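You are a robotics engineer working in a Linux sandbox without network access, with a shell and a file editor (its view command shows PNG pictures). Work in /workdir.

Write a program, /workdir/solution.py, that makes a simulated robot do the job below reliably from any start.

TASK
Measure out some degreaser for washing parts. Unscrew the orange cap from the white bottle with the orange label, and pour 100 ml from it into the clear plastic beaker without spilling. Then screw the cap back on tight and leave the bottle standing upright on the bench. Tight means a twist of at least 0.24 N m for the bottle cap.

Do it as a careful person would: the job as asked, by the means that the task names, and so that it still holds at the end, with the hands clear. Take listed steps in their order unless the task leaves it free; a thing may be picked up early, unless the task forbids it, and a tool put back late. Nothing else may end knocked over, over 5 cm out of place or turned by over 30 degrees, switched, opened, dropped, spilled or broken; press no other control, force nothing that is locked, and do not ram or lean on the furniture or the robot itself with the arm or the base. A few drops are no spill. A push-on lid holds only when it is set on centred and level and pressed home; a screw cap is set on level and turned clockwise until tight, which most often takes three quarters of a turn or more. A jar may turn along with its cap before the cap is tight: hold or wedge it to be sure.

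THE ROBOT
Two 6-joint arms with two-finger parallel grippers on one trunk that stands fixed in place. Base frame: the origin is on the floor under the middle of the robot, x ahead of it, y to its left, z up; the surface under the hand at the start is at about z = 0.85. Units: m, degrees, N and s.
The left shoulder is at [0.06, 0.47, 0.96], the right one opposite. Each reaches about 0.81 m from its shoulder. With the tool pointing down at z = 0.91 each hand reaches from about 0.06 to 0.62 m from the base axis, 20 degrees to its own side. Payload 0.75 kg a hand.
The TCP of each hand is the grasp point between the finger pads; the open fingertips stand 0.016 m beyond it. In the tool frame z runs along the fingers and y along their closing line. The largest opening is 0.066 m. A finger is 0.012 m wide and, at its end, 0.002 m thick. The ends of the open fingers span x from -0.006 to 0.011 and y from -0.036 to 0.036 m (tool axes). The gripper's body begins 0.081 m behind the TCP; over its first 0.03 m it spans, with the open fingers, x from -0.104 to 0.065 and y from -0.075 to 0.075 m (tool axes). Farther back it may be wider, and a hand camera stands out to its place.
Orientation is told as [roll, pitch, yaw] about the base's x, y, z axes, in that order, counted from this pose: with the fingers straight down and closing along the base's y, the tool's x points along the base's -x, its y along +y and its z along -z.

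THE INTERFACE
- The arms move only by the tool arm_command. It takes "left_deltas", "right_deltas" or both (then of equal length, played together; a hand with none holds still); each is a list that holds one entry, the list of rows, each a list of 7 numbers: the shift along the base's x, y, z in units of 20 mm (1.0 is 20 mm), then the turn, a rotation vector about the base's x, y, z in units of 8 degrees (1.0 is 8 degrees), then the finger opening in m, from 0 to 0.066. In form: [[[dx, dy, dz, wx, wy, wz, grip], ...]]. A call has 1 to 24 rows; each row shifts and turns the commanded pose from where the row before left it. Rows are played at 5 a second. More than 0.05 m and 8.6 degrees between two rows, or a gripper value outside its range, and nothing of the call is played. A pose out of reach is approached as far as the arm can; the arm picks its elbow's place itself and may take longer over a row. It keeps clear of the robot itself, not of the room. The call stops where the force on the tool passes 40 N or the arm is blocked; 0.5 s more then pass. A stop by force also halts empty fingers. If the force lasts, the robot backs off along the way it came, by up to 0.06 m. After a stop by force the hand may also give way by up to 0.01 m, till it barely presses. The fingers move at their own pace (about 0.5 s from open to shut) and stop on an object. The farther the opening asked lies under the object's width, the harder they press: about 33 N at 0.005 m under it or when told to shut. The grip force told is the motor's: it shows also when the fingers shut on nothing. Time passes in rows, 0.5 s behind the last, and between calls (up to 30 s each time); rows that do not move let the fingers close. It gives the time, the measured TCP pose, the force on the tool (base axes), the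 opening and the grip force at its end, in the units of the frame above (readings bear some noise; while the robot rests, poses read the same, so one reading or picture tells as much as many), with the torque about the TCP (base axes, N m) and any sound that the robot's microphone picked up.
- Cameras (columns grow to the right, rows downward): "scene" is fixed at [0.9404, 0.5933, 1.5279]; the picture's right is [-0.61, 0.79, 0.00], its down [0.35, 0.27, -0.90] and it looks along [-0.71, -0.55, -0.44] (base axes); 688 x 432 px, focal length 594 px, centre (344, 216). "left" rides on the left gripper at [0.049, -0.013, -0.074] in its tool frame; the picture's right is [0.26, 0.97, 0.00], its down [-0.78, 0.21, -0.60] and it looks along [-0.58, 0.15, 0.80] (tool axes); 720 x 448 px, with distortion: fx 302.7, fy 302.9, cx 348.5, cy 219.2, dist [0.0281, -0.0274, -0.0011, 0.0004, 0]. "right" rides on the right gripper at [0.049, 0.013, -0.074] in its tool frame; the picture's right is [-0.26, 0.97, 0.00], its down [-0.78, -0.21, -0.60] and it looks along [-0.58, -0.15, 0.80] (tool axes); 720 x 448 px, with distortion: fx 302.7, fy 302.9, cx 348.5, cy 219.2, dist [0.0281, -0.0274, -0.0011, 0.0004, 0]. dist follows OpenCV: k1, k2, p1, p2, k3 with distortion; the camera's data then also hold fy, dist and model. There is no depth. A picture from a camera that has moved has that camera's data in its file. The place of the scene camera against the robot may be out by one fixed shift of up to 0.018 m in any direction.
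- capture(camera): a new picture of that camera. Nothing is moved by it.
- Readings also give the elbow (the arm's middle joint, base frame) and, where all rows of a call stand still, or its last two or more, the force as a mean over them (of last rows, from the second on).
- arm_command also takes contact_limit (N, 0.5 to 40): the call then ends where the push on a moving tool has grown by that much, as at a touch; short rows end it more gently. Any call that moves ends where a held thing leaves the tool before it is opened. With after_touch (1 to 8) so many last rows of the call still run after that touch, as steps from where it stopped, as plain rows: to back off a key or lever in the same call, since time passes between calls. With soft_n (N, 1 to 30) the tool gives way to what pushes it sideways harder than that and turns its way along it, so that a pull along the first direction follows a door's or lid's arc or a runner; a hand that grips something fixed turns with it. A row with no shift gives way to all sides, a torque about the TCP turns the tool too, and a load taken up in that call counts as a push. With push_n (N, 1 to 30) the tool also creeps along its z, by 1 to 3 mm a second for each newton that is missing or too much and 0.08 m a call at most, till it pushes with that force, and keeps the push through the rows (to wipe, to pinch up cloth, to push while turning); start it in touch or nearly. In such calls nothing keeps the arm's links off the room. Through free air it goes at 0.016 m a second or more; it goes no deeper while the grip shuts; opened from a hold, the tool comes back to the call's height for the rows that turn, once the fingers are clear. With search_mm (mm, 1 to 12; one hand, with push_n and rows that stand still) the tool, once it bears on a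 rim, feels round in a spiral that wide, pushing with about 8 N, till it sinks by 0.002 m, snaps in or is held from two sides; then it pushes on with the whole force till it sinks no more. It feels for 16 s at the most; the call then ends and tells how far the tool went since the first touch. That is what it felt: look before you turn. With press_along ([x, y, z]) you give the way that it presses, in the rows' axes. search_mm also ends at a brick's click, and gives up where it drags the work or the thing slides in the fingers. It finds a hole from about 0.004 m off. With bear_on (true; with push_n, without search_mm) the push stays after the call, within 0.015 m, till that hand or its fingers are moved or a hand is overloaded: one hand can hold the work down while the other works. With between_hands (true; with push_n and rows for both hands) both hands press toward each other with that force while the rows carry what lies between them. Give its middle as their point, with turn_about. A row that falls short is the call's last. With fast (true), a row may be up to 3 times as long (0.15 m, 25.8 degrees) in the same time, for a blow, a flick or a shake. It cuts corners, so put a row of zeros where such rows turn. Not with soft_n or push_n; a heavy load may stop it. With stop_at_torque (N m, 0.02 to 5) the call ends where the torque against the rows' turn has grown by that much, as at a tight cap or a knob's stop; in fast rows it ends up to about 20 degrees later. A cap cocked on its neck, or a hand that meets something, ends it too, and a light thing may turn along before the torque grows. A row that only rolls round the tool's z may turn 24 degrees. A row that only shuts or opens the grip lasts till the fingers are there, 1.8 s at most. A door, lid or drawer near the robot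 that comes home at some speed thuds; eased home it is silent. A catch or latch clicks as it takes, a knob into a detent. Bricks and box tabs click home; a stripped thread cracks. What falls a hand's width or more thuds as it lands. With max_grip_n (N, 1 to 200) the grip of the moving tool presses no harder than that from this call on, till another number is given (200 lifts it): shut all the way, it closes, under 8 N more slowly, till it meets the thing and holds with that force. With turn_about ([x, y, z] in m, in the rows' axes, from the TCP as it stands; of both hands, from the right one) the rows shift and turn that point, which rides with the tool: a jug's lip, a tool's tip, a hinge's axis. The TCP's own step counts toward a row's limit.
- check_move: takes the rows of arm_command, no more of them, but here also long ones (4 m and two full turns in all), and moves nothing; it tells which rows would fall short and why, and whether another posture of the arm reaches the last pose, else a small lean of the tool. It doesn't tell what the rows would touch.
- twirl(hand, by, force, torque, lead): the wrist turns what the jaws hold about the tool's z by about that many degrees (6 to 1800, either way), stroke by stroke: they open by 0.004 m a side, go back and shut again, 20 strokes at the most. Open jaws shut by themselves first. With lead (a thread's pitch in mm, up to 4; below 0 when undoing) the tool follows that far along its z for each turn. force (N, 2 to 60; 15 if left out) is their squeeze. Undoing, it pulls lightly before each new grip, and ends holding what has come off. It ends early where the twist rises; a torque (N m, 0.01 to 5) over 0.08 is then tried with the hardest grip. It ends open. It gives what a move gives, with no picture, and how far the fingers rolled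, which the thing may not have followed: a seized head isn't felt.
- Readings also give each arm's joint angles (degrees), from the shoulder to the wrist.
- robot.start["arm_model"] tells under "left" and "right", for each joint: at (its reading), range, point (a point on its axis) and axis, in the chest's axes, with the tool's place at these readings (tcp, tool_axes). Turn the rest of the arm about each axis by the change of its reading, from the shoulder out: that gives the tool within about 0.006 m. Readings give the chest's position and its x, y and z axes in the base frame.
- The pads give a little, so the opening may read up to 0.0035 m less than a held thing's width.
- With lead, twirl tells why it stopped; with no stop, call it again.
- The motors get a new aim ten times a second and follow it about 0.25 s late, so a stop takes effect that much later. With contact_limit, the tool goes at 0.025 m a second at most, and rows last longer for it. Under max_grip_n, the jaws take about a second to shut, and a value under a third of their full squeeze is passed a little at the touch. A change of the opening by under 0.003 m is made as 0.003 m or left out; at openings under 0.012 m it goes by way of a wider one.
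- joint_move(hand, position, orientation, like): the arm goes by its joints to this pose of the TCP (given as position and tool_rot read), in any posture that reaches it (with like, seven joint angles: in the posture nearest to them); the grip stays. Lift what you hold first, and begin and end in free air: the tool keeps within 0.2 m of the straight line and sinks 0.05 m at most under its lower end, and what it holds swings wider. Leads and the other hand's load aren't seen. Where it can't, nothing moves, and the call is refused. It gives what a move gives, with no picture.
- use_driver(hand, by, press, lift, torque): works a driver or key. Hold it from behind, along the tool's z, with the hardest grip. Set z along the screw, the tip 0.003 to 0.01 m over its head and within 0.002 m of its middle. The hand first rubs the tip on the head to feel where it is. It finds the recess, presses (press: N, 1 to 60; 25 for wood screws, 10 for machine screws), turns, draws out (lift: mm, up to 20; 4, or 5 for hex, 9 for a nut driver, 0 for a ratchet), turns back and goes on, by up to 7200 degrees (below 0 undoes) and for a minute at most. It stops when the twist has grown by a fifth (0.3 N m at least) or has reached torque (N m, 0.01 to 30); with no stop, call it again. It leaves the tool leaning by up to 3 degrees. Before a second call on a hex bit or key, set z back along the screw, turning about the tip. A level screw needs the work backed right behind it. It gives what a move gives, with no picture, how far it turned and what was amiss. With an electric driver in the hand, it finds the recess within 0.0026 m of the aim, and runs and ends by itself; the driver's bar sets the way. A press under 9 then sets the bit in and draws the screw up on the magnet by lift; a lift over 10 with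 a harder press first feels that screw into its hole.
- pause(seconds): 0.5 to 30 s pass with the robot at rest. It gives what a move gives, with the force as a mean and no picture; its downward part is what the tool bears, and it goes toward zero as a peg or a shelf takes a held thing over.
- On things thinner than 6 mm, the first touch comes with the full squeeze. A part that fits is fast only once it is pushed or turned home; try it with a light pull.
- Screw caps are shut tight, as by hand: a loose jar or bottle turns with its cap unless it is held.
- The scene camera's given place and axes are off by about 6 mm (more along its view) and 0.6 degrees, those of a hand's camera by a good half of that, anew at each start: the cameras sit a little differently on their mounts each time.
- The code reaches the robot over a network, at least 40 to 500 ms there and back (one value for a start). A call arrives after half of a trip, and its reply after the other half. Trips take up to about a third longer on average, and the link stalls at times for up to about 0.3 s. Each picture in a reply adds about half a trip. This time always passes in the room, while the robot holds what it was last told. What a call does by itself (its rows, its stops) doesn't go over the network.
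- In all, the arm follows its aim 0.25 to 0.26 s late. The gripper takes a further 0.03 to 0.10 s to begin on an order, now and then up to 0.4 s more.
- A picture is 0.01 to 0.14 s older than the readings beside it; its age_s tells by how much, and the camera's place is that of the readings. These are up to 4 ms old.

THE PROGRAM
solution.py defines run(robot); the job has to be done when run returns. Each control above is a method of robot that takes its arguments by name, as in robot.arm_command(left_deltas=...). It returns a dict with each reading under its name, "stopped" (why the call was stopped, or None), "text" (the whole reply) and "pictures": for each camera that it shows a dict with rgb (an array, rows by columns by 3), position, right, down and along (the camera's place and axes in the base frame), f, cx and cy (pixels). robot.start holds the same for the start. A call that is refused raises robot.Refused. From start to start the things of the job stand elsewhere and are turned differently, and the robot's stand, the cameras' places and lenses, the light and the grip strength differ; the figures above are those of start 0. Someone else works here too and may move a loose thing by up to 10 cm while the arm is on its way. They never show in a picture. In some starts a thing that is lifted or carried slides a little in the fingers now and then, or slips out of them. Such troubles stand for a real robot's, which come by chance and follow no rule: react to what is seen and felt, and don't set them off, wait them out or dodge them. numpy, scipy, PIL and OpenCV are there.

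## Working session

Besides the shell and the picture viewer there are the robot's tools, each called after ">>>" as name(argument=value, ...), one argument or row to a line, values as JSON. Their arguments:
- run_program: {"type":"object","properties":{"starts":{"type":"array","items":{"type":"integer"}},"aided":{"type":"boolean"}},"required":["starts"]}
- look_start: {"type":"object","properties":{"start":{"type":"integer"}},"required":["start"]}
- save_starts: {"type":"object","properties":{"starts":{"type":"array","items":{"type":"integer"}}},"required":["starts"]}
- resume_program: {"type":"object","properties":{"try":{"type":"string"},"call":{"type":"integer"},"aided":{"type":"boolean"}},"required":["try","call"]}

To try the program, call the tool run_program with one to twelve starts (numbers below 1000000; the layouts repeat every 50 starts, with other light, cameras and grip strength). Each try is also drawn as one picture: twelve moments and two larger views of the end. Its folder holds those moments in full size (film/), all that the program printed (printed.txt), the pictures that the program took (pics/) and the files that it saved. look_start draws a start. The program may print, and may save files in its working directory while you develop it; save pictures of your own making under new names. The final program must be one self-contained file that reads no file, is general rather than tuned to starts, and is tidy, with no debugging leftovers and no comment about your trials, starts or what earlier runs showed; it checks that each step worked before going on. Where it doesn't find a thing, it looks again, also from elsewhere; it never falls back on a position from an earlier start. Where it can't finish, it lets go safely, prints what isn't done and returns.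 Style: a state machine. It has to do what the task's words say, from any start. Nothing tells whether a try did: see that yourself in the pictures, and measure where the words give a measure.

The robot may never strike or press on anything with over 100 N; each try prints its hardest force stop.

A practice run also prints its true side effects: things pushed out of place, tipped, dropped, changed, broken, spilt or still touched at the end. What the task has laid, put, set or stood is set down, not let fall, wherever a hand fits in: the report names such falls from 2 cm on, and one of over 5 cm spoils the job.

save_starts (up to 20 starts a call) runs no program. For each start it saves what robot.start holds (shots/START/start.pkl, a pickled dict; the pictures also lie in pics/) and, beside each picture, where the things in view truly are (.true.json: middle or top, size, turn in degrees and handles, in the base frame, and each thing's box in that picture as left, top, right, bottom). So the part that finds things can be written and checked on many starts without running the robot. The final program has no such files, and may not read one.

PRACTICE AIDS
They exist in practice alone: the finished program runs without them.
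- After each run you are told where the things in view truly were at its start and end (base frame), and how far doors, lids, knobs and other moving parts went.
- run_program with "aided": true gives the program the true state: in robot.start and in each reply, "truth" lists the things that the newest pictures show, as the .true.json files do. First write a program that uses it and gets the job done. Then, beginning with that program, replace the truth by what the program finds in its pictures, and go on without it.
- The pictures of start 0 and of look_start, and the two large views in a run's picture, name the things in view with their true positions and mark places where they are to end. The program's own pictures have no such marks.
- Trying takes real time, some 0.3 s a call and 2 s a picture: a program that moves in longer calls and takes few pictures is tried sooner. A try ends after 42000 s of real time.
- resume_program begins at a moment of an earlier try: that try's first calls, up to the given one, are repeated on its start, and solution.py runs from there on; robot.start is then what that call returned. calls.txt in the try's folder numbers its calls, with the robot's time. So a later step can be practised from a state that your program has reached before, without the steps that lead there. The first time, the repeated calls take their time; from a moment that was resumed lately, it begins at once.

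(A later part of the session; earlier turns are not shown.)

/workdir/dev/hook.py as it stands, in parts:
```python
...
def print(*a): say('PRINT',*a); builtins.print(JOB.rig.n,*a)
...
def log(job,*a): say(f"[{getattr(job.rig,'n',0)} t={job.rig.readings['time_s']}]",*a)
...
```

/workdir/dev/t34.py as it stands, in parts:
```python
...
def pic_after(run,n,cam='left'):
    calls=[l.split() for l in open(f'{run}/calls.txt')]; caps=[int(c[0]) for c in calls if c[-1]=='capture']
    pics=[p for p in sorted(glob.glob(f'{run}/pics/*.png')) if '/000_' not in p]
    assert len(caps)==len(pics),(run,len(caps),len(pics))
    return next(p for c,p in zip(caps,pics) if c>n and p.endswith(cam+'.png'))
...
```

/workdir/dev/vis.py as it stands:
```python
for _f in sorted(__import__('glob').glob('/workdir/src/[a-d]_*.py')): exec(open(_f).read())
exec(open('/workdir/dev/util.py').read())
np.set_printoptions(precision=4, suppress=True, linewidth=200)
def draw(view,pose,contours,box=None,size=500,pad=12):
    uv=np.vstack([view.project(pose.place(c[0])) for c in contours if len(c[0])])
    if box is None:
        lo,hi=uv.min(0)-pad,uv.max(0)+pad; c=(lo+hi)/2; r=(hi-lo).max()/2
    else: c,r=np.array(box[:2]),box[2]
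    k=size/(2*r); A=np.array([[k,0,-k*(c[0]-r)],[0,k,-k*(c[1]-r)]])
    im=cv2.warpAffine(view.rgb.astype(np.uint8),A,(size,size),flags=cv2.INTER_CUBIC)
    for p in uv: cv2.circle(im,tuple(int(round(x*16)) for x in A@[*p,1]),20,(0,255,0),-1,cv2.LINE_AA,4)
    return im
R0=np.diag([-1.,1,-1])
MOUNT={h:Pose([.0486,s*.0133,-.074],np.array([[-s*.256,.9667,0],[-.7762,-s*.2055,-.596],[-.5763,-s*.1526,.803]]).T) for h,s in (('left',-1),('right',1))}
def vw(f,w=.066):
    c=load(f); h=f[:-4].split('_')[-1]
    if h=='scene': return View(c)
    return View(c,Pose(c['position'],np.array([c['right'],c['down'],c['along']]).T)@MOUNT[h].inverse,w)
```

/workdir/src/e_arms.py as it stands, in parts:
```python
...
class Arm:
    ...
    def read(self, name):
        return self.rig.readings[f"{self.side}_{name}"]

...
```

>>> run_program(
  starts=[2,5,8,54,22,24,26,28],
  aided=true,
)

```text
start 2: the program ran to its end; ended at 190 s after 116 calls; force stops 0; side effects: degreaser is still touched; picture: runs/051_start2/film.png
truly, at the start (base frame, m): degreaser bottle middle [0.408, 0.056, 0.944], turned -26.0 degrees; wash beaker middle [0.473, -0.075, 0.895], turned -170.0 degrees; bottle cap middle [0.408, 0.056, 1.033], turned -26.0 degrees; yellow harness brake connector middle [0.599, 0.189, 0.865], turned -60.0 degrees; blue-ringed harness throttle connector middle [0.609, 0.203, 0.868], turned -80.0 degrees; green harness display connector middle [0.62, 0.201, 0.876], turned -59.0 degrees; yellow-ringed harness brake connector middle [0.607, 0.228, 0.864], turned -121.0 degrees; wiring harness middle [0.595, 0.239, 0.857], turned 163.0 degrees; harness branch middle [0.629, 0.249, 0.869]; harness branch middle [0.632, 0.244, 0.865]; harness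 branch middle [0.633, 0.247, 0.858]; harness cable middle [0.64, 0.218, 0.859]
truly, at the end (base frame, m): degreaser bottle middle [0.365, 0.132, 0.944], turned 13.0 degrees; wash beaker middle [0.473, -0.075, 0.895], turned -170.0 degrees; bottle cap middle [0.365, 0.132, 1.034], turned 13.0 degrees; right brake handle middle [0.663, 0.105, 0.862], turned to -0.0 degrees (shut 0.0, open 22.0); brake lever lead middle [0.699, 0.058, 0.855]; right brake lever middle [0.725, 0.13, 0.865], turned -90.0 degrees; left brake lever middle [0.702, 0.052, 0.865], turned -90.0 degrees; right brake plug middle [0.718, 0.134, 0.854], turned -17.0 degrees; brake lever lead middle [0.743, 0.122, 0.855]; wrapped motor power lead middle [0.788, 0.027, 0.86]; motor signal cable middle [0.795, 0.047, 0.858]
truly, parts that move: left brake handle turns from 0 (shut) to 22 (open) degrees: -0 at the start, -0 to -0 on the way, -0 at the end; right brake handle turns from 0 (shut) to 22 (open) degrees: -0 at the start, -0 to -0 on the way, -0 at the end
43 the bottle has slid in the fingers
116 Not done: the dose is not poured (about 0 ml are in the beaker); the cap is not screwed back on tight; the bottle was not seen standing free

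start 5: the program ran to its end; ended at 187 s after 120 calls; force stops 0; side effects: degreaser is still touched; picture: runs/051_start5/film.png
truly, at the start (base frame, m): degreaser bottle middle [0.38, 0.169, 0.944], turned 26.0 degrees; wash beaker middle [0.361, 0.015, 0.895], turned 126.0 degrees; bottle cap middle [0.38, 0.169, 1.033], turned 26.0 degrees; microfibre cloth middle [0.43, -0.512, 0.853], its own corners [[0.32, -0.417, 0.854], [0.335, -0.619, 0.853], [0.539, -0.607, 0.855], [0.526, -0.402, 0.856]], 100% lying open; nail brush middle [0.57, -0.37, 0.867], turned -5.0 degrees; yellow harness brake connector middle [0.599, 0.239, 0.865], turned -60.0 degrees; wiring harness middle [0.595, 0.289, 0.857], turned 163.0 degrees; yellow-ringed harness brake connector middle [0.607, 0.278, 0.864], turned -121.0 degrees; blue-ringed harness throttle connector middle [0.609, 0.253, 0.868], turned -80.0 degrees; green harness display connector middle [0.62, 0.251, 0.876], turned -59.0 degrees; sponge middle [0.53, -0.68, 0.866]; harness branch middle [0.629, 0.299, 0.869]; harness branch middle [0.632, 0.294, 0.865]; harness branch middle [0.633, 0.297, 0.858]
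truly, at the end (base frame, m): degreaser bottle middle [0.359, 0.164, 0.944], turned 31.0 degrees; wash beaker middle [0.361, 0.015, 0.895], turned 126.0 degrees; bottle cap middle [0.359, 0.164, 1.034], turned 31.0 degrees; brake lever lead middle [0.699, 0.108, 0.855]; left brake handle middle [0.683, 0.038, 0.862], turned to -0.0 degrees (shut 0.0, open 22.0); motor signal cable middle [0.795, 0.098, 0.858]
truly, parts that move: right brake handle turns from 0 (shut) to 22 (open) degrees: -0 at the start, -0 to -0 on the way, -0 at the end; left brake handle turns from 0 (shut) to 22 (open) degrees: -0 at the start, -0 to -0 on the way, -0 at the end
120 Not done: the dose is not poured (about 0 ml are in the beaker); the cap is not screwed back on tight; the bottle was not seen standing free

start 8: the program ran to its end; ended at 144 s after 100 calls; force stops 0; side effects: degreaser is still touched; picture: runs/051_start8/film.png
truly, at the start (base frame, m): degreaser bottle middle [0.487, -0.032, 0.944], turned -137.0 degrees; wash beaker middle [0.399, -0.227, 0.895], turned 59.0 degrees; bottle cap middle [0.487, -0.032, 1.033], turned -137.0 degrees; test lead plug middle [0.541, 0.516, 0.855], turned 96.0 degrees; lock ring middle [0.55, -0.38, 0.9], turned -90.0 degrees
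truly, at the end (base frame, m): degreaser bottle middle [0.363, 0.127, 0.944], turned -103.0 degrees; wash beaker middle [0.399, -0.227, 0.895], turned 59.0 degrees; bottle cap middle [0.363, 0.127, 1.033], turned -103.0 degrees; yellow harness brake connector middle [0.549, 0.139, 0.865], turned -60.0 degrees; blue-ringed harness throttle connector middle [0.559, 0.153, 0.868], turned -80.0 degrees; green harness display connector middle [0.57, 0.151, 0.876], turned -59.0 degrees; harness cable middle [0.59, 0.168, 0.859]; harness main connector middle [0.594, 0.137, 0.856], turned 56.0 degrees; right brake handle middle [0.613, 0.055, 0.862], turned to -0.0 degrees (shut 0.0, open 22.0); right brake lever middle [0.675, 0.08, 0.865], turned -90.0 degrees; right brake plug middle [0.668, 0.084, 0.854], turned -17.0 degrees; brake lever lead middle [0.649, 0.008, 0.855]; right barrel adjuster middle [0.678, 0.127, 0.865], turned to 0.0 degrees (shut 0.0, open 1800.0); left brake lever middle [0.652, 0.002, 0.865], turned -90.0 degrees; brake lever lead middle [0.693, 0.072, 0.855]; left barrel adjuster middle [0.702, 0.012, 0.865], turned to 0.0 degrees (shut 0.0, open 1800.0)
truly, parts that move: left brake handle turns from 0 (shut) to 22 (open) degrees: -0 at the start, -0 to -0 on the way, -0 at the end; left barrel adjuster turns from 0 (shut) to 1800 (open) degrees: 0 at the start, 0 to 0 on the way, 0 at the end; right brake handle turns from 0 (shut) to 22 (open) degrees: -0 at the start, -0 to -0 on the way, -0 at the end; right barrel adjuster turns from 0 (shut) to 1800 (open) degrees: 0 at the start, 0 to 0 on the way, 0 at the end
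38 the bottle has slid in the fingers
100 Not done: the dose is not poured (about 0 ml are in the beaker); the cap is not screwed back on tight; the bottle was not seen standing free

start 54: the program ran to its end; ended at 153 s after 108 calls; force stops 0; side effects: degreaser is still touched; picture: runs/051_start54/film.png
truly, at the start (base frame, m): degreaser bottle middle [0.351, 0.096, 0.944], turned 88.0 degrees; wash beaker middle [0.319, -0.14, 0.895], turned 11.0 degrees; bottle cap middle [0.351, 0.096, 1.033], turned 88.0 degrees; yellow harness brake connector middle [0.549, 0.139, 0.865], turned -60.0 degrees; blue-ringed harness throttle connector middle [0.559, 0.153, 0.868], turned -80.0 degrees; yellow-ringed harness brake connector middle [0.557, 0.178, 0.864], turned -121.0 degrees; green harness display connector middle [0.57, 0.151, 0.876], turned -59.0 degrees; wiring harness middle [0.545, 0.189, 0.857], turned 163.0 degrees; harness branch middle [0.579, 0.199, 0.869]; harness branch middle [0.582, 0.194, 0.865]; harness branch middle [0.583, 0.197, 0.858]; harness cable middle [0.59, 0.169, 0.859]; right brake handle middle [0.613, 0.056, 0.862], turned to -0.0 degrees (shut 0.0, open 22.0)
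truly, at the end (base frame, m): degreaser bottle middle [0.338, 0.133, 0.945], turned 100.0 degrees; wash beaker middle [0.319, -0.14, 0.895], turned 11.0 degrees; bottle cap middle [0.336, 0.13, 1.034], turned 100.0 degrees; yellow harness brake connector middle [0.549, 0.139, 0.865], turned -60.0 degrees; blue-ringed harness throttle connector middle [0.559, 0.153, 0.868], turned -80.0 degrees; wiring harness middle [0.545, 0.189, 0.857], turned 163.0 degrees; yellow-ringed harness brake connector middle [0.557, 0.178, 0.864], turned -121.0 degrees; green harness display connector middle [0.57, 0.151, 0.876], turned -59.0 degrees; harness branch middle [0.579, 0.199, 0.869]; harness branch middle [0.582, 0.194, 0.865]; harness cable middle [0.59, 0.169, 0.859]; harness branch middle [0.589, 0.19, 0.859]; harness main connector middle [0.594, 0.138, 0.856], turned 56.0 degrees; right brake handle middle [0.613, 0.056, 0.862], turned to -0.0 degrees (shut 0.0, open 22.0); right brake lever middle [0.675, 0.08, 0.865], turned -90.0 degrees; right brake plug middle [0.668, 0.084, 0.854], turned -17.0 degrees
truly, parts that move: right brake handle turns from 0 (shut) to 22 (open) degrees: -0 at the start, -0 to -0 on the way, -0 at the end; left brake handle turns from 0 (shut) to 22 (open) degrees: -0 at the start, -0 to -0 on the way, -0 at the end; left barrel adjuster turns from 0 (shut) to 1800 (open) degrees: 0 at the start, 0 to 0 on the way, 0 at the end
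108 Not done: the dose is not poured (about 0 ml are in the beaker); the cap is not screwed back on tight; the bottle was not seen standing free

start 22: the program ran to its end; ended at 182 s after 140 calls; force stops 0; side effects: degreaser is still touched; picture: runs/051_start22/film.png
truly, at the start (base frame, m): degreaser bottle middle [0.526, 0.085, 0.944], turned 116.0 degrees; wash beaker middle [0.496, -0.203, 0.895], turned 136.0 degrees; bottle cap middle [0.526, 0.085, 1.033], turned 116.0 degrees
truly, at the end (base frame, m): degreaser bottle middle [0.444, 0.185, 0.945], turned 126.0 degrees; wash beaker middle [0.496, -0.203, 0.895], turned 136.0 degrees; bottle cap middle [0.442, 0.183, 1.034], turned 126.0 degrees; yellow harness brake connector middle [0.699, 0.189, 0.865], turned -60.0 degrees; blue-ringed harness throttle connector middle [0.709, 0.203, 0.868], turned -80.0 degrees; yellow-ringed harness brake connector middle [0.707, 0.228, 0.864], turned -121.0 degrees; green harness display connector middle [0.72, 0.201, 0.876], turned -59.0 degrees; harness branch middle [0.729, 0.249, 0.869]; harness branch middle [0.732, 0.244, 0.865]; harness cable middle [0.74, 0.219, 0.859]; harness main connector middle [0.744, 0.188, 0.856], turned 56.0 degrees; right brake handle middle [0.763, 0.106, 0.862], turned to -0.0 degrees (shut 0.0, open 22.0); brake lever lead middle [0.799, 0.058, 0.855]; right brake lever middle [0.825, 0.13, 0.865], turned -90.0 degrees; right brake plug middle [0.818, 0.134, 0.854], turned -17.0 degrees; right barrel adjuster middle [0.828, 0.178, 0.865], turned to 0.0 degrees (shut 0.0, open 1800.0)
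truly, parts that move: left brake handle turns from 0 (shut) to 22 (open) degrees: -0 at the start, -0 to -0 on the way, -0 at the end; right brake handle turns from 0 (shut) to 22 (open) degrees: -0 at the start, -0 to -0 on the way, -0 at the end; right barrel adjuster turns from 0 (shut) to 1800 (open) degrees: 0 at the start, 0 to 0 on the way, 0 at the end; left barrel adjuster turns from 0 (shut) to 1800 (open) degrees: 0 at the start, 0 to 0 on the way, 0 at the end
140 Not done: the dose is not poured (about 0 ml are in the beaker); the cap is not screwed back on tight; the bottle was not seen standing free

start 24: the program ran to its end; ended at 143 s after 109 calls; force stops 0; side effects: degreaser is still touched; picture: runs/051_start24/film.png
truly, at the start (base frame, m): degreaser bottle middle [0.415, 0.135, 0.944], turned 171.0 degrees; wash beaker middle [0.341, -0.096, 0.895], turned -27.0 degrees; bottle cap middle [0.415, 0.135, 1.033], turned 171.0 degrees; yellow harness brake connector middle [0.599, 0.189, 0.865], turned -60.0 degrees; wiring harness middle [0.595, 0.239, 0.857], turned 163.0 degrees; blue-ringed harness throttle connector middle [0.609, 0.203, 0.868], turned -80.0 degrees; yellow-ringed harness brake connector middle [0.607, 0.228, 0.864], turned -121.0 degrees; green harness display connector middle [0.62, 0.201, 0.876], turned -59.0 degrees; harness branch middle [0.629, 0.249, 0.869]
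truly, at the end (base frame, m): degreaser bottle middle [0.39, 0.152, 0.944], turned -176.0 degrees; wash beaker middle [0.341, -0.096, 0.895], turned -27.0 degrees; bottle cap middle [0.39, 0.152, 1.034], turned -176.0 degrees; yellow harness brake connector middle [0.599, 0.189, 0.865], turned -60.0 degrees; green harness display connector middle [0.62, 0.201, 0.876], turned -59.0 degrees; harness main connector middle [0.644, 0.187, 0.856], turned 56.0 degrees; harness cable middle [0.64, 0.218, 0.859]; right brake handle middle [0.663, 0.105, 0.862], turned to -0.0 degrees (shut 0.0, open 22.0); brake lever lead middle [0.699, 0.058, 0.855]; right brake lever middle [0.725, 0.13, 0.865], turned -90.0 degrees; left brake handle middle [0.683, -0.013, 0.862], turned to -0.0 degrees (shut 0.0, open 22.0); left brake lever middle [0.702, 0.052, 0.865], turned -90.0 degrees; right brake plug middle [0.718, 0.134, 0.854], turned -17.0 degrees; right barrel adjuster middle [0.728, 0.177, 0.865], turned to 0.0 degrees (shut 0.0, open 1800.0); brake lever lead middle [0.743, 0.122, 0.855]; black motor wire middle [0.797, 0.138, 0.862]
truly, parts that move: left brake handle turns from 0 (shut) to 22 (open) degrees: -0 at the start, -0 to -0 on the way, -0 at the end; right brake handle turns from 0 (shut) to 22 (open) degrees: -0 at the start, -0 to -0 on the way, -0 at the end; left barrel adjuster turns from 0 (shut) to 1800 (open) degrees: 0 at the start, 0 to 0 on the way, 0 at the end; right barrel adjuster turns from 0 (shut) to 1800 (open) degrees: 0 at the start, 0 to 0 on the way, 0 at the end
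46 the bottle has slid in the fingers
109 Not done: the dose is not poured (about 0 ml are in the beaker); the cap is not screwed back on tight; the bottle was not seen standing free

start 26: the program ran to its end; ended at 135 s after 106 calls; force stops 0; side effects: degreaser is still touched; picture: runs/051_start26/film.png
truly, at the start (base frame, m): degreaser bottle middle [0.442, 0.093, 0.944], turned -6.0 degrees; wash beaker middle [0.577, -0.163, 0.895], turned 133.0 degrees; bottle cap middle [0.442, 0.093, 1.033], turned -6.0 degrees
truly, at the end (base frame, m): degreaser bottle middle [0.397, 0.16, 0.944], turned 0.0 degrees; wash beaker middle [0.577, -0.163, 0.895], turned 133.0 degrees; bottle cap middle [0.397, 0.16, 1.034], turned 0.0 degrees; yellow harness brake connector middle [0.649, 0.189, 0.865], turned -60.0 degrees; wiring harness middle [0.645, 0.239, 0.857], turned 163.0 degrees; yellow-ringed harness brake connector middle [0.657, 0.228, 0.864], turned -121.0 degrees; green harness display connector middle [0.67, 0.201, 0.876], turned -59.0 degrees; harness branch middle [0.679, 0.249, 0.869]; harness branch middle [0.682, 0.244, 0.865]; harness cable middle [0.69, 0.219, 0.859]; harness branch middle [0.683, 0.247, 0.858]; harness main connector middle [0.694, 0.188, 0.856], turned 56.0 degrees; harness branch middle [0.689, 0.24, 0.859]; right brake handle middle [0.713, 0.106, 0.862], turned to -0.0 degrees (shut 0.0, open 22.0); brake lever lead middle [0.749, 0.058, 0.855]; right brake lever middle [0.775, 0.13, 0.865], turned -90.0 degrees
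truly, parts that move: left brake handle turns from 0 (shut) to 22 (open) degrees: -0 at the start, -0 to -0 on the way, -0 at the end; right brake handle turns from 0 (shut) to 22 (open) degrees: -0 at the start, -0 to -0 on the way, -0 at the end
106 Not done: the dose is not poured (about 0 ml are in the beaker); the cap is not screwed back on tight; the bottle was not seen standing free

start 28: the program ran to its end; ended at 183 s after 151 calls; force stops 0; side effects: degreaser is still touched; picture: runs/051_start28/film.png
truly, at the start (base frame, m): degreaser bottle middle [0.495, 0.157, 0.944], turned -81.0 degrees; wash beaker middle [0.419, -0.214, 0.895], turned 112.0 degrees; microfibre cloth middle [0.48, -0.562, 0.853], its own corners [[0.37, -0.467, 0.854], [0.385, -0.669, 0.853], [0.589, -0.657, 0.855], [0.576, -0.452, 0.856]], 100% lying open; nail brush middle [0.62, -0.42, 0.867], turned -5.0 degrees; handlebar display middle [0.483, 0.9, 0.865], turned -90.0 degrees
truly, at the end (base frame, m): degreaser bottle middle [0.398, 0.163, 0.945], turned -73.0 degrees; wash beaker middle [0.419, -0.214, 0.895], turned 112.0 degrees; bottle cap middle [0.395, 0.16, 1.034], turned -73.0 degrees; yellow harness brake connector middle [0.649, 0.189, 0.865], turned -60.0 degrees; harness cable middle [0.69, 0.219, 0.859]; harness main connector middle [0.694, 0.188, 0.856], turned 56.0 degrees; right brake handle middle [0.713, 0.106, 0.862], turned to -0.0 degrees (shut 0.0, open 22.0); brake lever lead middle [0.749, 0.058, 0.855]; right brake lever middle [0.775, 0.13, 0.865], turned -90.0 degrees; right brake plug middle [0.768, 0.134, 0.854], turned -17.0 degrees; left brake lever middle [0.752, 0.052, 0.865], turned -90.0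 degrees; left brake handle middle [0.733, -0.012, 0.862], turned to -0.0 degrees (shut 0.0, open 22.0); right barrel adjuster middle [0.778, 0.178, 0.865], turned to 0.0 degrees (shut 0.0, open 1800.0); brake lever lead middle [0.793, 0.122, 0.855]; left barrel adjuster middle [0.802, 0.062, 0.865], turned to 0.0 degrees (shut 0.0, open 1800.0)
truly, parts that move: right brake handle turns from 0 (shut) to 22 (open) degrees: -0 at the start, -0 to -0 on the way, -0 at the end; left brake handle turns from 0 (shut) to 22 (open) degrees: -0 at the start, -0 to -0 on the way, -0 at the end; right barrel adjuster turns from 0 (shut) to 1800 (open) degrees: 0 at the start, 0 to 0 on the way, 0 at the end; left barrel adjuster turns from 0 (shut) to 1800 (open) degrees: 0 at the start, 0 to 0 on the way, 0 at the end
151 Not done: the dose is not poured (about 0 ml are in the beaker); the cap is not screwed back on tight; the bottle was not seen standing free
```

```bash
cd /workdir; for r in runs/051_*; do echo $r; awk '{if($0~/CLOSED|FAILED/){print "   ",s,$1; s=""} else if($0~/glide/){s=s sprintf(" G(l%s %s)",substr($4,6),$5)} else if($0~/sight_cap/ && seen++){match($0,/in tool \[[^]]*\]/); split(substr($0,RSTART+9,RLENGTH-10),a," "); s=s sprintf(" %.1f/%.1f",sqrt(a[1]^2+a[2]^2),a[3])}}' $r/log.txt; grep "note_st\|!!\|END" $r/log.txt | sed -e 's/ b=\[[^]]*\]//' -e 's/ q=\[[^]]*\]//' -e 's/ cap=.*//' | tail -n +2 | cut -c1-150; done
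```

```text
runs/051_start2
     2.6/37.9 0.2/21.3 G(l20.9 n=2) 1.2/0.8 CLOSED
     1.7/2.0 0.9/3.0 G(l16.2 n=4) 0.4/0.0 CLOSED
     2.4/40.7 1.3/23.0 G(l16.9 n=1) 1.3/0.1 CLOSED
     2.1/1.4 0.3/1.6 CLOSED
     1.3/40.6 1.1/22.5 G(l17.5 n=1) 2.6/0.6 0.6/0.8 CLOSED
[43 t=66.5] note_standing held=129.3 right p=[0.3625 0.152  0.9843] aim-p=[  5.  -3. -42.] w=0.0637 tle=[0.377, 0.136, 0.947]/15/0
[50 t=79.5] note_standing held=87.6 right p=[0.3616 0.1525 0.9426] aim-p=[-4.  5.  9.] w=0.0591 tle=[0.366, 0.131, 0.944]/0/13
[116 t=187.4] END right p=[0.3607 0.1541 0.9421] aim-p=[-3.  3.  9.] w=0.0591 tle=[0.365, 0.132, 0.944]/0/13
runs/051_start22
     3.0/40.6 2.8/19.6 G(l8.7 n=2) 1.7/0.5 0.2/3.1 CLOSED
     1.6/5.4 G(l15.7 n=3) 0.8/1.6 CLOSED
     2.4/42.2 0.9/20.3 G(l20.2 n=1) 2.3/2.2 0.5/3.0 CLOSED
     0.5/3.0 CLOSED
     2.4/40.8 1.4/22.2 G(l19.1 n=1) 2.3/0.6 1.7/3.4 0.4/2.9 G(l17.5 n=5) 0.3/-0.3 CLOSED
[55 t=67.7] note_standing held=90.0 right p=[0.4559 0.1753 0.9412] aim-p=[-1.  1.  9.] w=0.0634 tle=[0.443, 0.184, 0.945]/2/126
[140 t=179.9] END right p=[0.4566 0.1761 0.9406] aim-p=[-2. -0.  9.] w=0.0634 tle=[0.444, 0.185, 0.945]/2/126
runs/051_start24
     11.1/40.6 0.6/21.3 G(l19.3 n=1) 1.3/2.6 CLOSED
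     8.8/-0.1 G(l17.3 n=4) 0.6/0.3 CLOSED
     0.7/40.1 0.8/23.0 G(l17.9 n=1) 0.7/0.1 CLOSED
     2.6/0.5 0.3/0.9 CLOSED
     1.0/40.1 1.0/22.5 G(l18.5 n=1) 0.5/1.2 CLOSED
[46 t=54.0] note_standing held=119.0 right p=[0.3765 0.1448 0.9731] aim-p=[ -2.   0. -20.] w=0.0637 tle=[0.388, 0.149, 0.945]/4/-177
[51 t=61.4] note_standing held=94.6 right p=[0.3757 0.1445 0.9487] aim-p=[-2.  1.  9.] w=0.0635 tle=[0.391, 0.152, 0.944]/0/-177
[109 t=141.5] END right p=[0.3753 0.1441 0.9486] aim-p=[-2.  1.  9.] w=0.0634 tle=[0.39, 0.152, 0.944]/0/-176
runs/051_start26
     3.2/40.3 1.0/22.3 G(l17.9 n=1) 0.9/0.3 CLOSED
     2.2/0.7 0.6/0.8 CLOSED
     0.8/42.3 0.6/21.0 G(l17.6 n=1) 1.1/0.4 CLOSED
     2.6/1.6 0.4/1.9 CLOSED
     1.8/43.8 1.1/18.9 G(l18.4 n=1) 1.2/1.4 CLOSED
[52 t=59.8] note_standing held=85.5 right p=[0.3878 0.1633 0.9405] aim-p=[2. 1. 9.] w=0.0627 tle=[0.396, 0.158, 0.945]/2/0
[106 t=133.1] END right p=[0.3891 0.1651 0.9396] aim-p=[ 0. -0. 10.] w=0.0625 tle=[0.397, 0.16, 0.944]/0/0
runs/051_start28
     2.1/39.3 0.5/22.0 G(l19.1 n=1) 2.2/2.5 0.6/3.6 G(l16.8 n=5) 1.2/1.2 CLOSED
     1.5/-1.8 G(l6.1 n=10) 1.8/4.6 G(l4.2 n=1) 0.7/2.1 CLOSED
     1.1/41.5 1.2/21.1 G(l17.4 n=1) 1.3/1.3 CLOSED
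     2.2/2.3 1.0/2.9 CLOSED
     1.9/46.3 0.2/21.9 G(l17.3 n=1) 1.5/1.4 CLOSED
[67 t=79.7] note_standing held=83.0 right p=[0.3768 0.1725 0.9439] aim-p=[2. 1. 3.] w=0.0621 tle=[0.397, 0.161, 0.945]/4/-73
[151 t=181.8] END right p=[0.3774 0.1738 0.9433] aim-p=[ 2. -0.  4.] w=0.0621 tle=[0.398, 0.163, 0.945]/3/-73
runs/051_start5
     3.3/39.5 0.8/20.2 G(l7.3 n=1) 1.4/-1.3 CLOSED
     2.1/-2.7 G(l11.1 n=3) 0.8/0.5 CLOSED
     0.9/36.4 0.9/22.4 G(l15.3 n=1) 1.6/1.1 0.4/2.2 CLOSED
     1.8/3.4 0.5/3.8 G(l12.8 n=4) 0.4/1.4 CLOSED
     0.6/36.9 0.1/23.4 G(l13.5 n=1) 1.5/-0.9 CLOSED
[51 t=76.0] note_standing held=86.3 right p=[0.3647 0.1648 0.9349] aim-p=[ 2. -1.  4.] w=0.0633 tle=[0.358, 0.164, 0.945]/2/31
[120 t=184.8] END right p=[0.3664 0.1651 0.9346] aim-p=[-0. -1.  5.] w=0.0631 tle=[0.359, 0.164, 0.944]/1/31
runs/051_start54
     2.7/38.3 0.9/18.5 G(l13.3 n=2) 0.7/0.4 CLOSED
     1.6/0.9 0.5/1.6 CLOSED
     1.7/40.5 0.9/22.0 G(l17.4 n=1) 1.6/1.3 0.8/1.2 CLOSED
     1.1/2.3 CLOSED
     1.8/39.5 1.4/22.2 G(l17.4 n=1) 0.9/0.4 CLOSED
[42 t=56.8] note_standing held=91.0 right p=[0.3334 0.1305 0.9437] aim-p=[1. 1. 5.] w=0.0633 tle=[0.337, 0.131, 0.945]/4/100
[108 t=151.1] END right p=[0.3344 0.1323 0.9433] aim-p=[ 0. -0.  6.] w=0.0633 tle=[0.338, 0.133, 0.945]/3/100
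runs/051_start8
     2.6/37.9 0.4/23.5 G(l21.1 n=2) 1.3/2.1 CLOSED
     1.4/2.9 CLOSED
     1.8/46.8 0.2/19.8 G(l18.4 n=1) 0.7/1.6 CLOSED
     2.2/2.3 0.4/2.5 CLOSED
     1.1/41.3 0.8/20.3 G(l17.9 n=1) 0.2/0.6 CLOSED
[38 t=53.0] note_standing held=130.9 right p=[0.3436 0.1396 0.9864] aim-p=[ -0.  -0. -35.] w=0.0625 tle=[0.367, 0.125, 0.946]/7/-104
[45 t=63.8] note_standing held=75.6 right p=[0.3418 0.1407 0.9311] aim-p=[-1.  2. 11.] w=0.0628 tle=[0.363, 0.126, 0.944]/0/-104
[100 t=142.4] END right p=[0.3416 0.1418 0.9312] aim-p=[-1.  1. 10.] w=0.0628 tle=[0.363, 0.127, 0.944]/0/-103
```

```bash
cd /workdir; for s in 2 8; do awk '/== .* grasp/{on=1} /regrip/{on=0} on' runs/051_start$s/log.txt | grep -v look_round | sed -e 's/ q=\[[^]]*\]//' -e 's/ cap=.*//' | cut -c1-200; done; cat > dev/slide.py <<'E'
import re,glob
for f in sorted(glob.glob('runs/04[2-9]*/log.txt')+glob.glob('runs/05*/log.txt')):
    prev=None;out=[];lo=None;pour=False
    for l in open(f):
        if l.startswith('== ') and 'carry' in l: pour=True
        m=re.search(r'land from right p=\[(.*?)\] aim-p=\[(.*?)\].* to right p=\[(.*?)\] aim-p=\[([^\]]*)',l)
        if m: lo=(float(m[1].split()[2])-float(m[3].split()[2]))*1e3,m[2].split()[2]
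        m=re.search(r'note_standing held=(\S+).* w=(\S+)',l)
        if m:
            h=float(m[1]); t=re.search(r'tle=\[.*?\]/(\d+)',l)
            if lo and prev and h-prev>9: out.append(f"{'P' if pour else 'c'}:{h-prev:.0f}mm lean={t and t[1]} sank={lo[0]:.0f} lead={lo[1]} w={m[2]}")
            prev=h;lo=None;pour=False
    if out: print(f[5:-8],' | '.join(out))
E
python dev/slide.py; grep -h find_hold runs/049*/log.txt | cut -c1-200
```

```text
== 28 t=41.6 grasp
[34 t=51.9] note_standing held=88.3 b=[0.399  0.0658 0.855 ] right p=[0.3978 0.0659 0.9433] aim-p=[-0.  1.  8.] w=0.0627 tle=[0.408, 0.056, 0.944]/0/-26
== 34 t=51.9 bring
[38 t=59.0] lift right p=[0.3984 0.0655 0.9536] aim-p=[-1.  2. 34.] w=0.064
[41 t=64.0] haul right p=[0.3631 0.1512 0.9844] aim-p=[  4.  -2. -30.] w=0.0637
   land from right p=[0.3631 0.1512 0.9844] aim-p=[  4.  -2. -30.] w=0.06 to right p=[0.3625 0.152  0.9843] aim-p=[  5.  -3. -42.] w=0.06
[43 t=66.5] note_standing held=129.3 b=[0.369  0.1609 0.855 ] right p=[0.3625 0.152  0.9843] aim-p=[  5.  -3. -42.] w=0.0637 tle=[0.377, 0.136, 0.947]/15/0
== 24 t=30.3 grasp
[28 t=37.4] note_standing held=90.9 b=[ 0.475  -0.0103  0.8555] right p=[ 0.4741 -0.0123  0.9464] aim-p=[ 1. -0.  8.] w=0.062 tle=[0.486, -0.034, 0.944]/0/-135
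== 28 t=37.4 bring
[33 t=45.5] lift right p=[ 0.4745 -0.0133  0.9632] aim-p=[ 0.  1. 40.] w=0.062
[36 t=51.0] haul right p=[0.3414 0.1392 0.9865] aim-p=[  2.   0. -23.] w=0.0625
   land from right p=[0.3414 0.1392 0.9865] aim-p=[  2.   0. -23.] w=0.06 to right p=[0.3436 0.1396 0.9864] aim-p=[ -0.  -0. -35.] w=0.06
[38 t=53.0] note_standing held=130.9 b=[0.3442 0.1501 0.8555] right p=[0.3436 0.1396 0.9864] aim-p=[ -0.  -0. -35.] w=0.0625 tle=[0.367, 0.125, 0.946]/7/-104
043_start12 P:14mm lean=None sank=31 lead=8. w=0.0609
043_start16 c:38mm lean=None sank=0 lead=-17. w=0.0636 | P:28mm lean=None sank=22 lead=11. w=0.061
043_start21 P:11mm lean=None sank=37 lead=15. w=0.0613
044_start28 P:11mm lean=11 sank=34 lead=12. w=0.06
049_start27 P:13mm lean=5 sank=38 lead=12. w=0.0603
049_start28 c:18mm lean=3 sank=5 lead=19. w=0.0627
049_start54 c:19mm lean=0 sank=1 lead=18. w=0.0633
049_start55 c:15mm lean=5 sank=36 lead=15. w=0.0616
050_start2 c:19mm lean=3 sank=0 lead=22. w=0.062
050_start26 c:22mm lean=2 sank=0 lead=17. w=0.0623
050_start8 c:16mm lean=2 sank=1 lead=20. w=0.062
051_start2 c:41mm lean=15 sank=0 lead=-30. w=0.0637
051_start24 c:31mm lean=4 sank=1 lead=14. w=0.0637
051_start8 c:40mm lean=7 sank=0 lead=-23. w=0.0625
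[114 t=176.5] find_hold ('h=88.1 at=[ 0.  -0.2  1.2] lean=1.2 side=-0.3', array([0.82, 0.54, 0.98])) was h=89.5 at=[0. 0. 0.] lean=0.0 side=-0.0 w 0.0619 0.0619
[114 t=173.9] find_hold ('h=89.6 at=[ 0.4 -0.3 -6.3] lean=-3.9 side=-0.1', array([0.84, 0.74, 1.  ])) was h=87.5 at=[0. 0. 0.] lean=0.0 side=-0.0 w 0.0611 0.0624
[99 t=130.1] find_hold None was h=83.8 at=[0. 0. 0.] lean=0.0 side=-0.0 w 0.0616 0.0621
[123 t=155.6] find_hold ('h=90.4 at=[0.  0.2 3.8] lean=0.7 side=-0.5', array([0.84, 0.91, 0.98])) was h=91.8 at=[0. 0. 0.] lean=0.0 side=-0.0 w 0.0634 0.0634
[98 t=146.6] find_hold ('h=92.0 at=[-0.   1.2 -0.1] lean=0.8 side=-0.1', array([0.89, 0.7 , 0.92])) was h=92.9 at=[0. 0. 0.] lean=0.0 side=-0.0 w 0.0633 0.0633
[187 t=252.7] find_hold ('h=81.5 at=[-0.1 -0.4  6.8] lean=-0.7 side=-0.2', array([0.88, 0.81, 1.  ])) was h=84.3 at=[0. 0. 0.] lean=0.0 side=-0.0 w 0.0641 0.0641
[106 t=136.3] find_hold None was h=84.9 at=[0. 0. 0.] lean=0.0 side=-0.0 w 0.0636 0.0636
[104 t=159.4] find_hold None was h=89.4 at=[0. 0. 0.] lean=0.0 side=-0.0 w 0.0622 0.0622
[115 t=203.1] find_hold ('h=115.0 at=[-0.   0.1  0.1] lean=-0.8 side=-0.1', array([0.7 , 0.66, 0.99])) was h=86.2 at=[0. 0. 0.] lean=0.0 side=-0.0 w 0.0625 0.0627
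[104 t=157.6] find_hold ('h=86.3 at=[-0.  -0.2  1.2] lean=-0.5 side=-0.2', array([0.76, 0.9 , 0.98])) was h=87.7 at=[0. 0. 0.] lean=0.0 side=-0.0 w 0.0622 0.0622
[115 t=171.4] find_hold ('h=86.4 at=[0.  0.4 1.4] lean=0.6 side=-0.2', array([0.71, 0.58, 0.98])) was h=90.5 at=[0. 0. 0.] lean=0.0 side=-0.0 w 0.0636 0.0636
[105 t=157.2] find_hold ('h=86.0 at=[-0.1 -0.2  2. ] lean=-1.6 side=0.2', array([0.81, 0.84, 0.97])) was h=89.0 at=[0. 0. 0.] lean=0.0 side=-0.0 w 0.0632 0.0632
```

```bash
cd /workdir; cat src/b_view.py | sed -n 1,261p
```

```text
# ---------------------------------------------------------------- pictures

def blur(image, sigma):
    return cv2.GaussianBlur(image, (0, 0), sigma)


def sample(image, uv):
    """Values of an image at pixel places of any shape; places outside take the edge's."""
    flat = np.nan_to_num(uv.reshape(-1, 2)).astype(np.float32)
    rows = -(-len(flat) // 1024)
    grid = np.resize(flat, (rows, 1024, 2))
    values = cv2.remap(image, grid, None, cv2.INTER_LINEAR, borderMode=cv2.BORDER_REPLICATE)
    return values.reshape(-1, *image.shape[2:])[:len(flat)].reshape(uv.shape[:-1] + image.shape[2:])


class View:
    """A picture with its camera. Pixels where 'hidden' is set tell nothing."""

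    def __init__(self, picture, tool=None, width=0.0):
        self.rgb = picture["rgb"][..., :3].astype(np.float32)
        self.eye = np.array(picture["position"], float)
        self.axes = np.array([picture[k] for k in ("right", "down", "along")], float)
        self.focal = np.array([picture["f"], picture.get("fy", picture["f"])], float)
        self.centre = np.array([picture["cx"], picture["cy"]], float) - 0.5
        self.dist = np.array(picture.get("dist", np.zeros(5)), float)
        self.hidden = np.zeros(self.rgb.shape[:2], np.float32)
        self.tool, self.on_hand = tool, tool is not None
        self.doubt = 0.06 if self.on_hand else 0.01
        if self.on_hand:
            for side in (1, -1):
                self.hide(tool.place(finger(side, width)), 7)

    def pinhole(self, points):
        c = (np.asarray(points) - self.eye) @ self.axes.T
        return c[..., :2] / np.maximum(c[..., 2:], 1e-3)

    def project(self, points):
        xy = self.pinhole(points)
        x, y = np.moveaxis(xy / np.maximum(np.linalg.norm(xy, axis=-1, keepdims=True) / 4, 1), -1, 0)
        k1, k2, p1, p2, k3 = self.dist
        r = np.minimum(x * x + y * y, 2.2)
        gain = 1 + r * (k1 + r * (k2 + r * k3))
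        bent = np.stack([x * gain + 2 * p1 * x * y + p2 * (r + 2 * x * x),
                         y * gain + p1 * (r + 2 * y * y) + 2 * p2 * x * y], -1)
        return bent * self.focal + self.centre

    def rays(self, uv):
        flat = (np.reshape(uv, (-1, 1, 2)) - self.centre) / self.focal
        xy = cv2.undistortPoints(flat, np.eye(3), self.dist)[:, 0]
        rays = np.c_[xy, np.ones(len(xy))] @ self.axes
        return rays / np.linalg.norm(rays, axis=1, keepdims=True)

    def shows(self, uv, margin=2):
        rows, columns = self.hidden.shape
        inside = ((uv >= margin) & (uv <= np.array([columns, rows]) - 1 - margin)).all(-1)
        return inside & (sample(self.hidden, uv) < 0.5)

    def hide(self, points, margin=3):
        """Marks the convex outline of these points as hidden."""
        hull = cv2.convexHull(np.round(self.project(points)).astype(np.int32))
        cv2.fillConvexPoly(self.hidden, hull, 1.0)
        cv2.polylines(self.hidden, [hull], True, 1.0, 2 * margin)

    @cached_property
    def smooth(self):
        return blur(self.rgb, 0.7)

    @cached_property
    def redness(self):
        """High on the cap, ring and label; nil or less on the bench, on white and on black."""
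        red, green, blue = np.moveaxis(self.smooth, 2, 0)
        return red - green - 0.9 * np.maximum(green - blue, 0)

    @cached_property
    def orange(self):
        return self.redness / (self.smooth[..., 0] + 50)

    @cached_property
    def bright(self):
        return self.smooth.max(2)

    @cached_property
    def pale(self):
        """The log of the weakest colour: high on white things, low on the bench."""
        return np.log(self.smooth.min(2) + 20)

    @cached_property
    def tones(self):
        return np.dstack([np.log(self.smooth + 30), 2.5 * self.orange])


# ---------------------------------------------------------------- fitting outlines
# A contour is (points in the thing's frame, their outward normals in the picture, cue).
# A cue tells how much the picture looks like that contour along the normals.

def across(image, uv, normal, steps, width=1):
    tangent = normal[:, ::-1] * [1, -1]
    line = uv[:, None] + steps[None, :, None] * normal[:, None]
    return np.mean([sample(image, line + k * tangent[:, None]) for k in range(-width, width + 1)], 0)


def orange_edge(view, uv, normal, steps):
    light = sample(view.smooth, uv - 2 * normal)[:, :1] + 50
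    return (across(view.redness, uv, normal, steps - 1.2) - across(view.redness, uv, normal, steps + 1.2)) / (0.1 * light)


def any_edge(view, uv, normal, steps):
    step = across(view.tones, uv, normal, steps - 1.2, 3) - across(view.tones, uv, normal, steps + 1.2, 3)
    return np.linalg.norm(step, axis=-1) / 0.25


def white_inside(view, uv, normal, steps):
    return any_edge(view, uv, normal, steps) * (across(view.orange, uv, normal, steps - 4) < 0.06)


def dark_inside(view, uv, normal, steps):
    return (across(view.bright, uv, normal, steps + 1, 2) - across(view.bright, uv, normal, steps - 1, 2)) / 40


def dim_inside(view, uv, normal, steps):
    red = view.tones[..., 0].copy()
    return (across(red, uv, normal, steps + 1.2, 4) - across(red, uv, normal, steps - 1.2, 4)) / 0.13


def white_line(view, uv, normal, steps):
    sides = np.maximum(across(view.pale, uv, normal, steps - 3, 2), across(view.pale, uv, normal, steps + 3, 2))
    return (across(view.pale, uv, normal, steps, 2) - sides) / 0.3


@cache
def surface(profile):
    heights, radii = np.array(profile).T
    levels = np.union1d(heights, np.arange(heights[0], heights[-1], 0.012))
    return np.vstack([circle(level, np.interp(level, heights, radii), 72) for level in levels])


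def silhouette(view, pose, profile):
    """The corners of a convex part's outline, in order, in the thing's frame."""
    local = surface(profile)
    xy = view.pinhole(pose.place(local))
    near = np.linalg.norm(xy, axis=1) < 2
    if near.sum() < 3:
        return local[:3]
    return local[near][cv2.convexHull((xy[near] * 1000).astype(np.float32), returnPoints=False)[:, 0]]


def outline(view, pose, profile, cue, count=64, behind=()):
    """The outline of a convex part, less what falls within the parts that 'behind' lists."""
    corners = silhouette(view, pose, profile)
    corners = np.vstack([corners, corners[0]])
    run = np.r_[0, np.cumsum(np.linalg.norm(np.diff(view.project(pose.place(corners)), axis=0), axis=1))] + 1e-9
    places = np.linspace(0, run[-1], count, endpoint=False)

    def along(where):
        return np.column_stack([np.interp(where % run[-1], run, corners[:, k]) for k in range(3)])

    points = along(places)
    tangent = view.project(pose.place(along(places + 1.5))) - view.project(pose.place(along(places - 1.5)))
    return trimmed(view, pose, (points, normals(view.project(pose.place(points)), tangent), cue), behind)


def hoop(view, pose, height, radius, cue, count=64, behind=()):
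    """A circle round the thing's axis."""
    points = circle(height, radius, count)
    uv = view.project(pose.place(points))
    return trimmed(view, pose, (points, normals(uv, np.roll(uv, 1, 0) - np.roll(uv, -1, 0)), cue), behind)


def normals(uv, tangent, inside=None):
    normal = tangent[:, ::-1] * [1, -1] / np.maximum(np.linalg.norm(tangent, axis=1, keepdims=True), 1e-9)
    return normal * np.sign(((uv - (uv.mean(0) if inside is None else inside)) * normal).sum())


def trimmed(view, pose, contour, profiles):
    points, normal, cue = contour
    uv = view.project(pose.place(points))
    keep = view.shows(uv)
    for profile in profiles:
        hull = view.project(pose.place(silhouette(view, pose, profile))).astype(np.float32)
        keep &= np.array([cv2.pointPolygonTest(hull, (float(u), float(v)), True) < -1.5 for u, v in uv])
    return points[keep], normal[keep], cue


def trace(view, pose, contours, reach):
    """For each contour point: where its cue peaks within reach pixels, and how surely."""
    steps = np.arange(-reach, reach + 0.01, 0.5)
    rows = []
    for points, normal, cue in contours:
        if len(points):
            uv = view.project(pose.place(points))
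            response = cue(view, uv, normal, steps)
            best = np.clip((response * (1 - 0.3 * (steps / reach) ** 2)).argmax(1), 1, len(steps) - 2)
            before, peak, after = (response[np.arange(len(uv)), best + k] for k in (-1, 0, 1))
            offset = steps[best] + 0.5 * np.clip((after - before) / np.maximum(4 * peak - 2 * before - 2 * after, 1e-6), -1, 1)
            rows.append(np.c_[points, normal, uv + offset[:, None] * normal, offset, np.clip(peak, 0, 1)])
    rows = np.vstack(rows) if rows else np.zeros((0, 9))
    return rows[:, :3], rows[:, 3:5], rows[:, 5:7], rows[:, 7], rows[:, 8]


def support(view, pose, contours):
    """The share of the contours that the picture bears out."""
    *_, offset, sure = trace(view, pose, contours, 3)
    return float(np.mean((abs(offset) < 1.5) * sure)) if len(sure) >= 12 else 0.0


def fit(view, pose, contours_of, pivot, reaches, slack=0.05, rise=0.05, lean=0.0, prior=None):
    """Moves a thing's pose till its contours lie on the picture's.

    slack, rise and lean tell how far the point at height 'pivot' may be off the prior's
    sideways and upward, and its axis off the prior's direction.
    """
    prior = pose if prior is None else prior
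    for reach in reaches:
        points, normal, target, _, sure = trace(view, pose, contours_of(pose), reach)
        if len(points) < 8:
            break
        scale = max(0.6, reach / 4)

        def moved(x, start=pose):
            tilt = start.R @ [x[3], x[4], 0] if lean else np.zeros(3)
            return start.turned(turn(tilt), start.at(pivot)).shifted(x[:3] / 1000)

        def misfit(x):
            trial = moved(x)
            miss = ((view.project(trial.place(points)) - target) * normal).sum(1) / scale
            drift = (trial.at(pivot) - prior.at(pivot)) / [slack, slack, rise]
            tilt = np.degrees(trial.axis - prior.axis) / lean if lean else x[3:]
            return np.r_[0.6 * sure * np.sign(miss) * np.sqrt(np.log1p(miss ** 2)), drift, tilt]

        pose = moved(least_squares(misfit, np.zeros(5), diff_step=None, max_nfev=12).x)
    return pose


def best_of(view, contours, trials, count=1):
    """The trial poses at which the picture bears the contours out best, give or take two pixels."""
    places, axes = np.array([t.p for t in trials]), np.array([t.R for t in trials])
    score = np.zeros(len(trials))
    for points, normal, cue in contours:
        if len(points):
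            uv = view.project(np.einsum("nij,mj->nmi", axes, points) + places[:, None]).reshape(-1, 2)
            response = cue(view, uv, np.tile(normal, (len(trials), 1)), np.array([-1.5, 0, 1.5])).max(1)
            score += (np.clip(response, 0, 1) * view.shows(uv)).reshape(len(trials), -1).mean(1)
    return [trials[k] for k in np.argsort(-score)[:count]]


def leaned(pose, pivot, most, step):
    """The pose, leaned every way about the point at height 'pivot'."""
    steps = np.arange(-most, most + 0.01, step)
    return [pose.turned(turn(pose.R @ [a, b, 0]), pose.at(pivot))
            for a in steps for b in steps if math.hypot(a, b) <= most + step / 2]


def slid(view, pose, pivot, most):
    """The pose, shifted every way across the line of sight, in steps of a few pixels."""
    sight = pose.at(pivot) - view.eye
    side = unit(np.cross(sight, view.axes[1]))
    down = unit(np.cross(sight, side))
    steps = np.arange(-most, most + 1e-6, max(2.5 * norm(sight) / view.focal[0], most / 20))
    return [pose.shifted(a * side + b * down) for a in steps for b in steps]
```

```bash
cd /workdir; python - <<'E'
exec(open('dev/t34.py').read().split('def one')[0])
ims=[]
for r in (27,57,58,28,2,6):
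    run=f'runs/049_start{r}'
    n=int(re.search(r'\[(\d+) t=\S+ find_hold',open(run+'/log.txt').read())[1])
    p=pic_after(run,n-1,'right'); print(p); ims.append(cv2.resize(cv2.imread(p),None,fx=.6,fy=.6,interpolation=cv2.INTER_AREA))
cv2.imwrite('/tmp/a.png',np.vstack([np.hstack(ims[:3]),np.hstack(ims[3:])]))
E
```

```text
runs/049_start27/pics/118_right.png
runs/049_start57/pics/127_right.png
runs/049_start58/pics/127_right.png
runs/049_start28/pics/145_right.png
runs/049_start2/pics/139_right.png
runs/049_start6/pics/139_right.png
```

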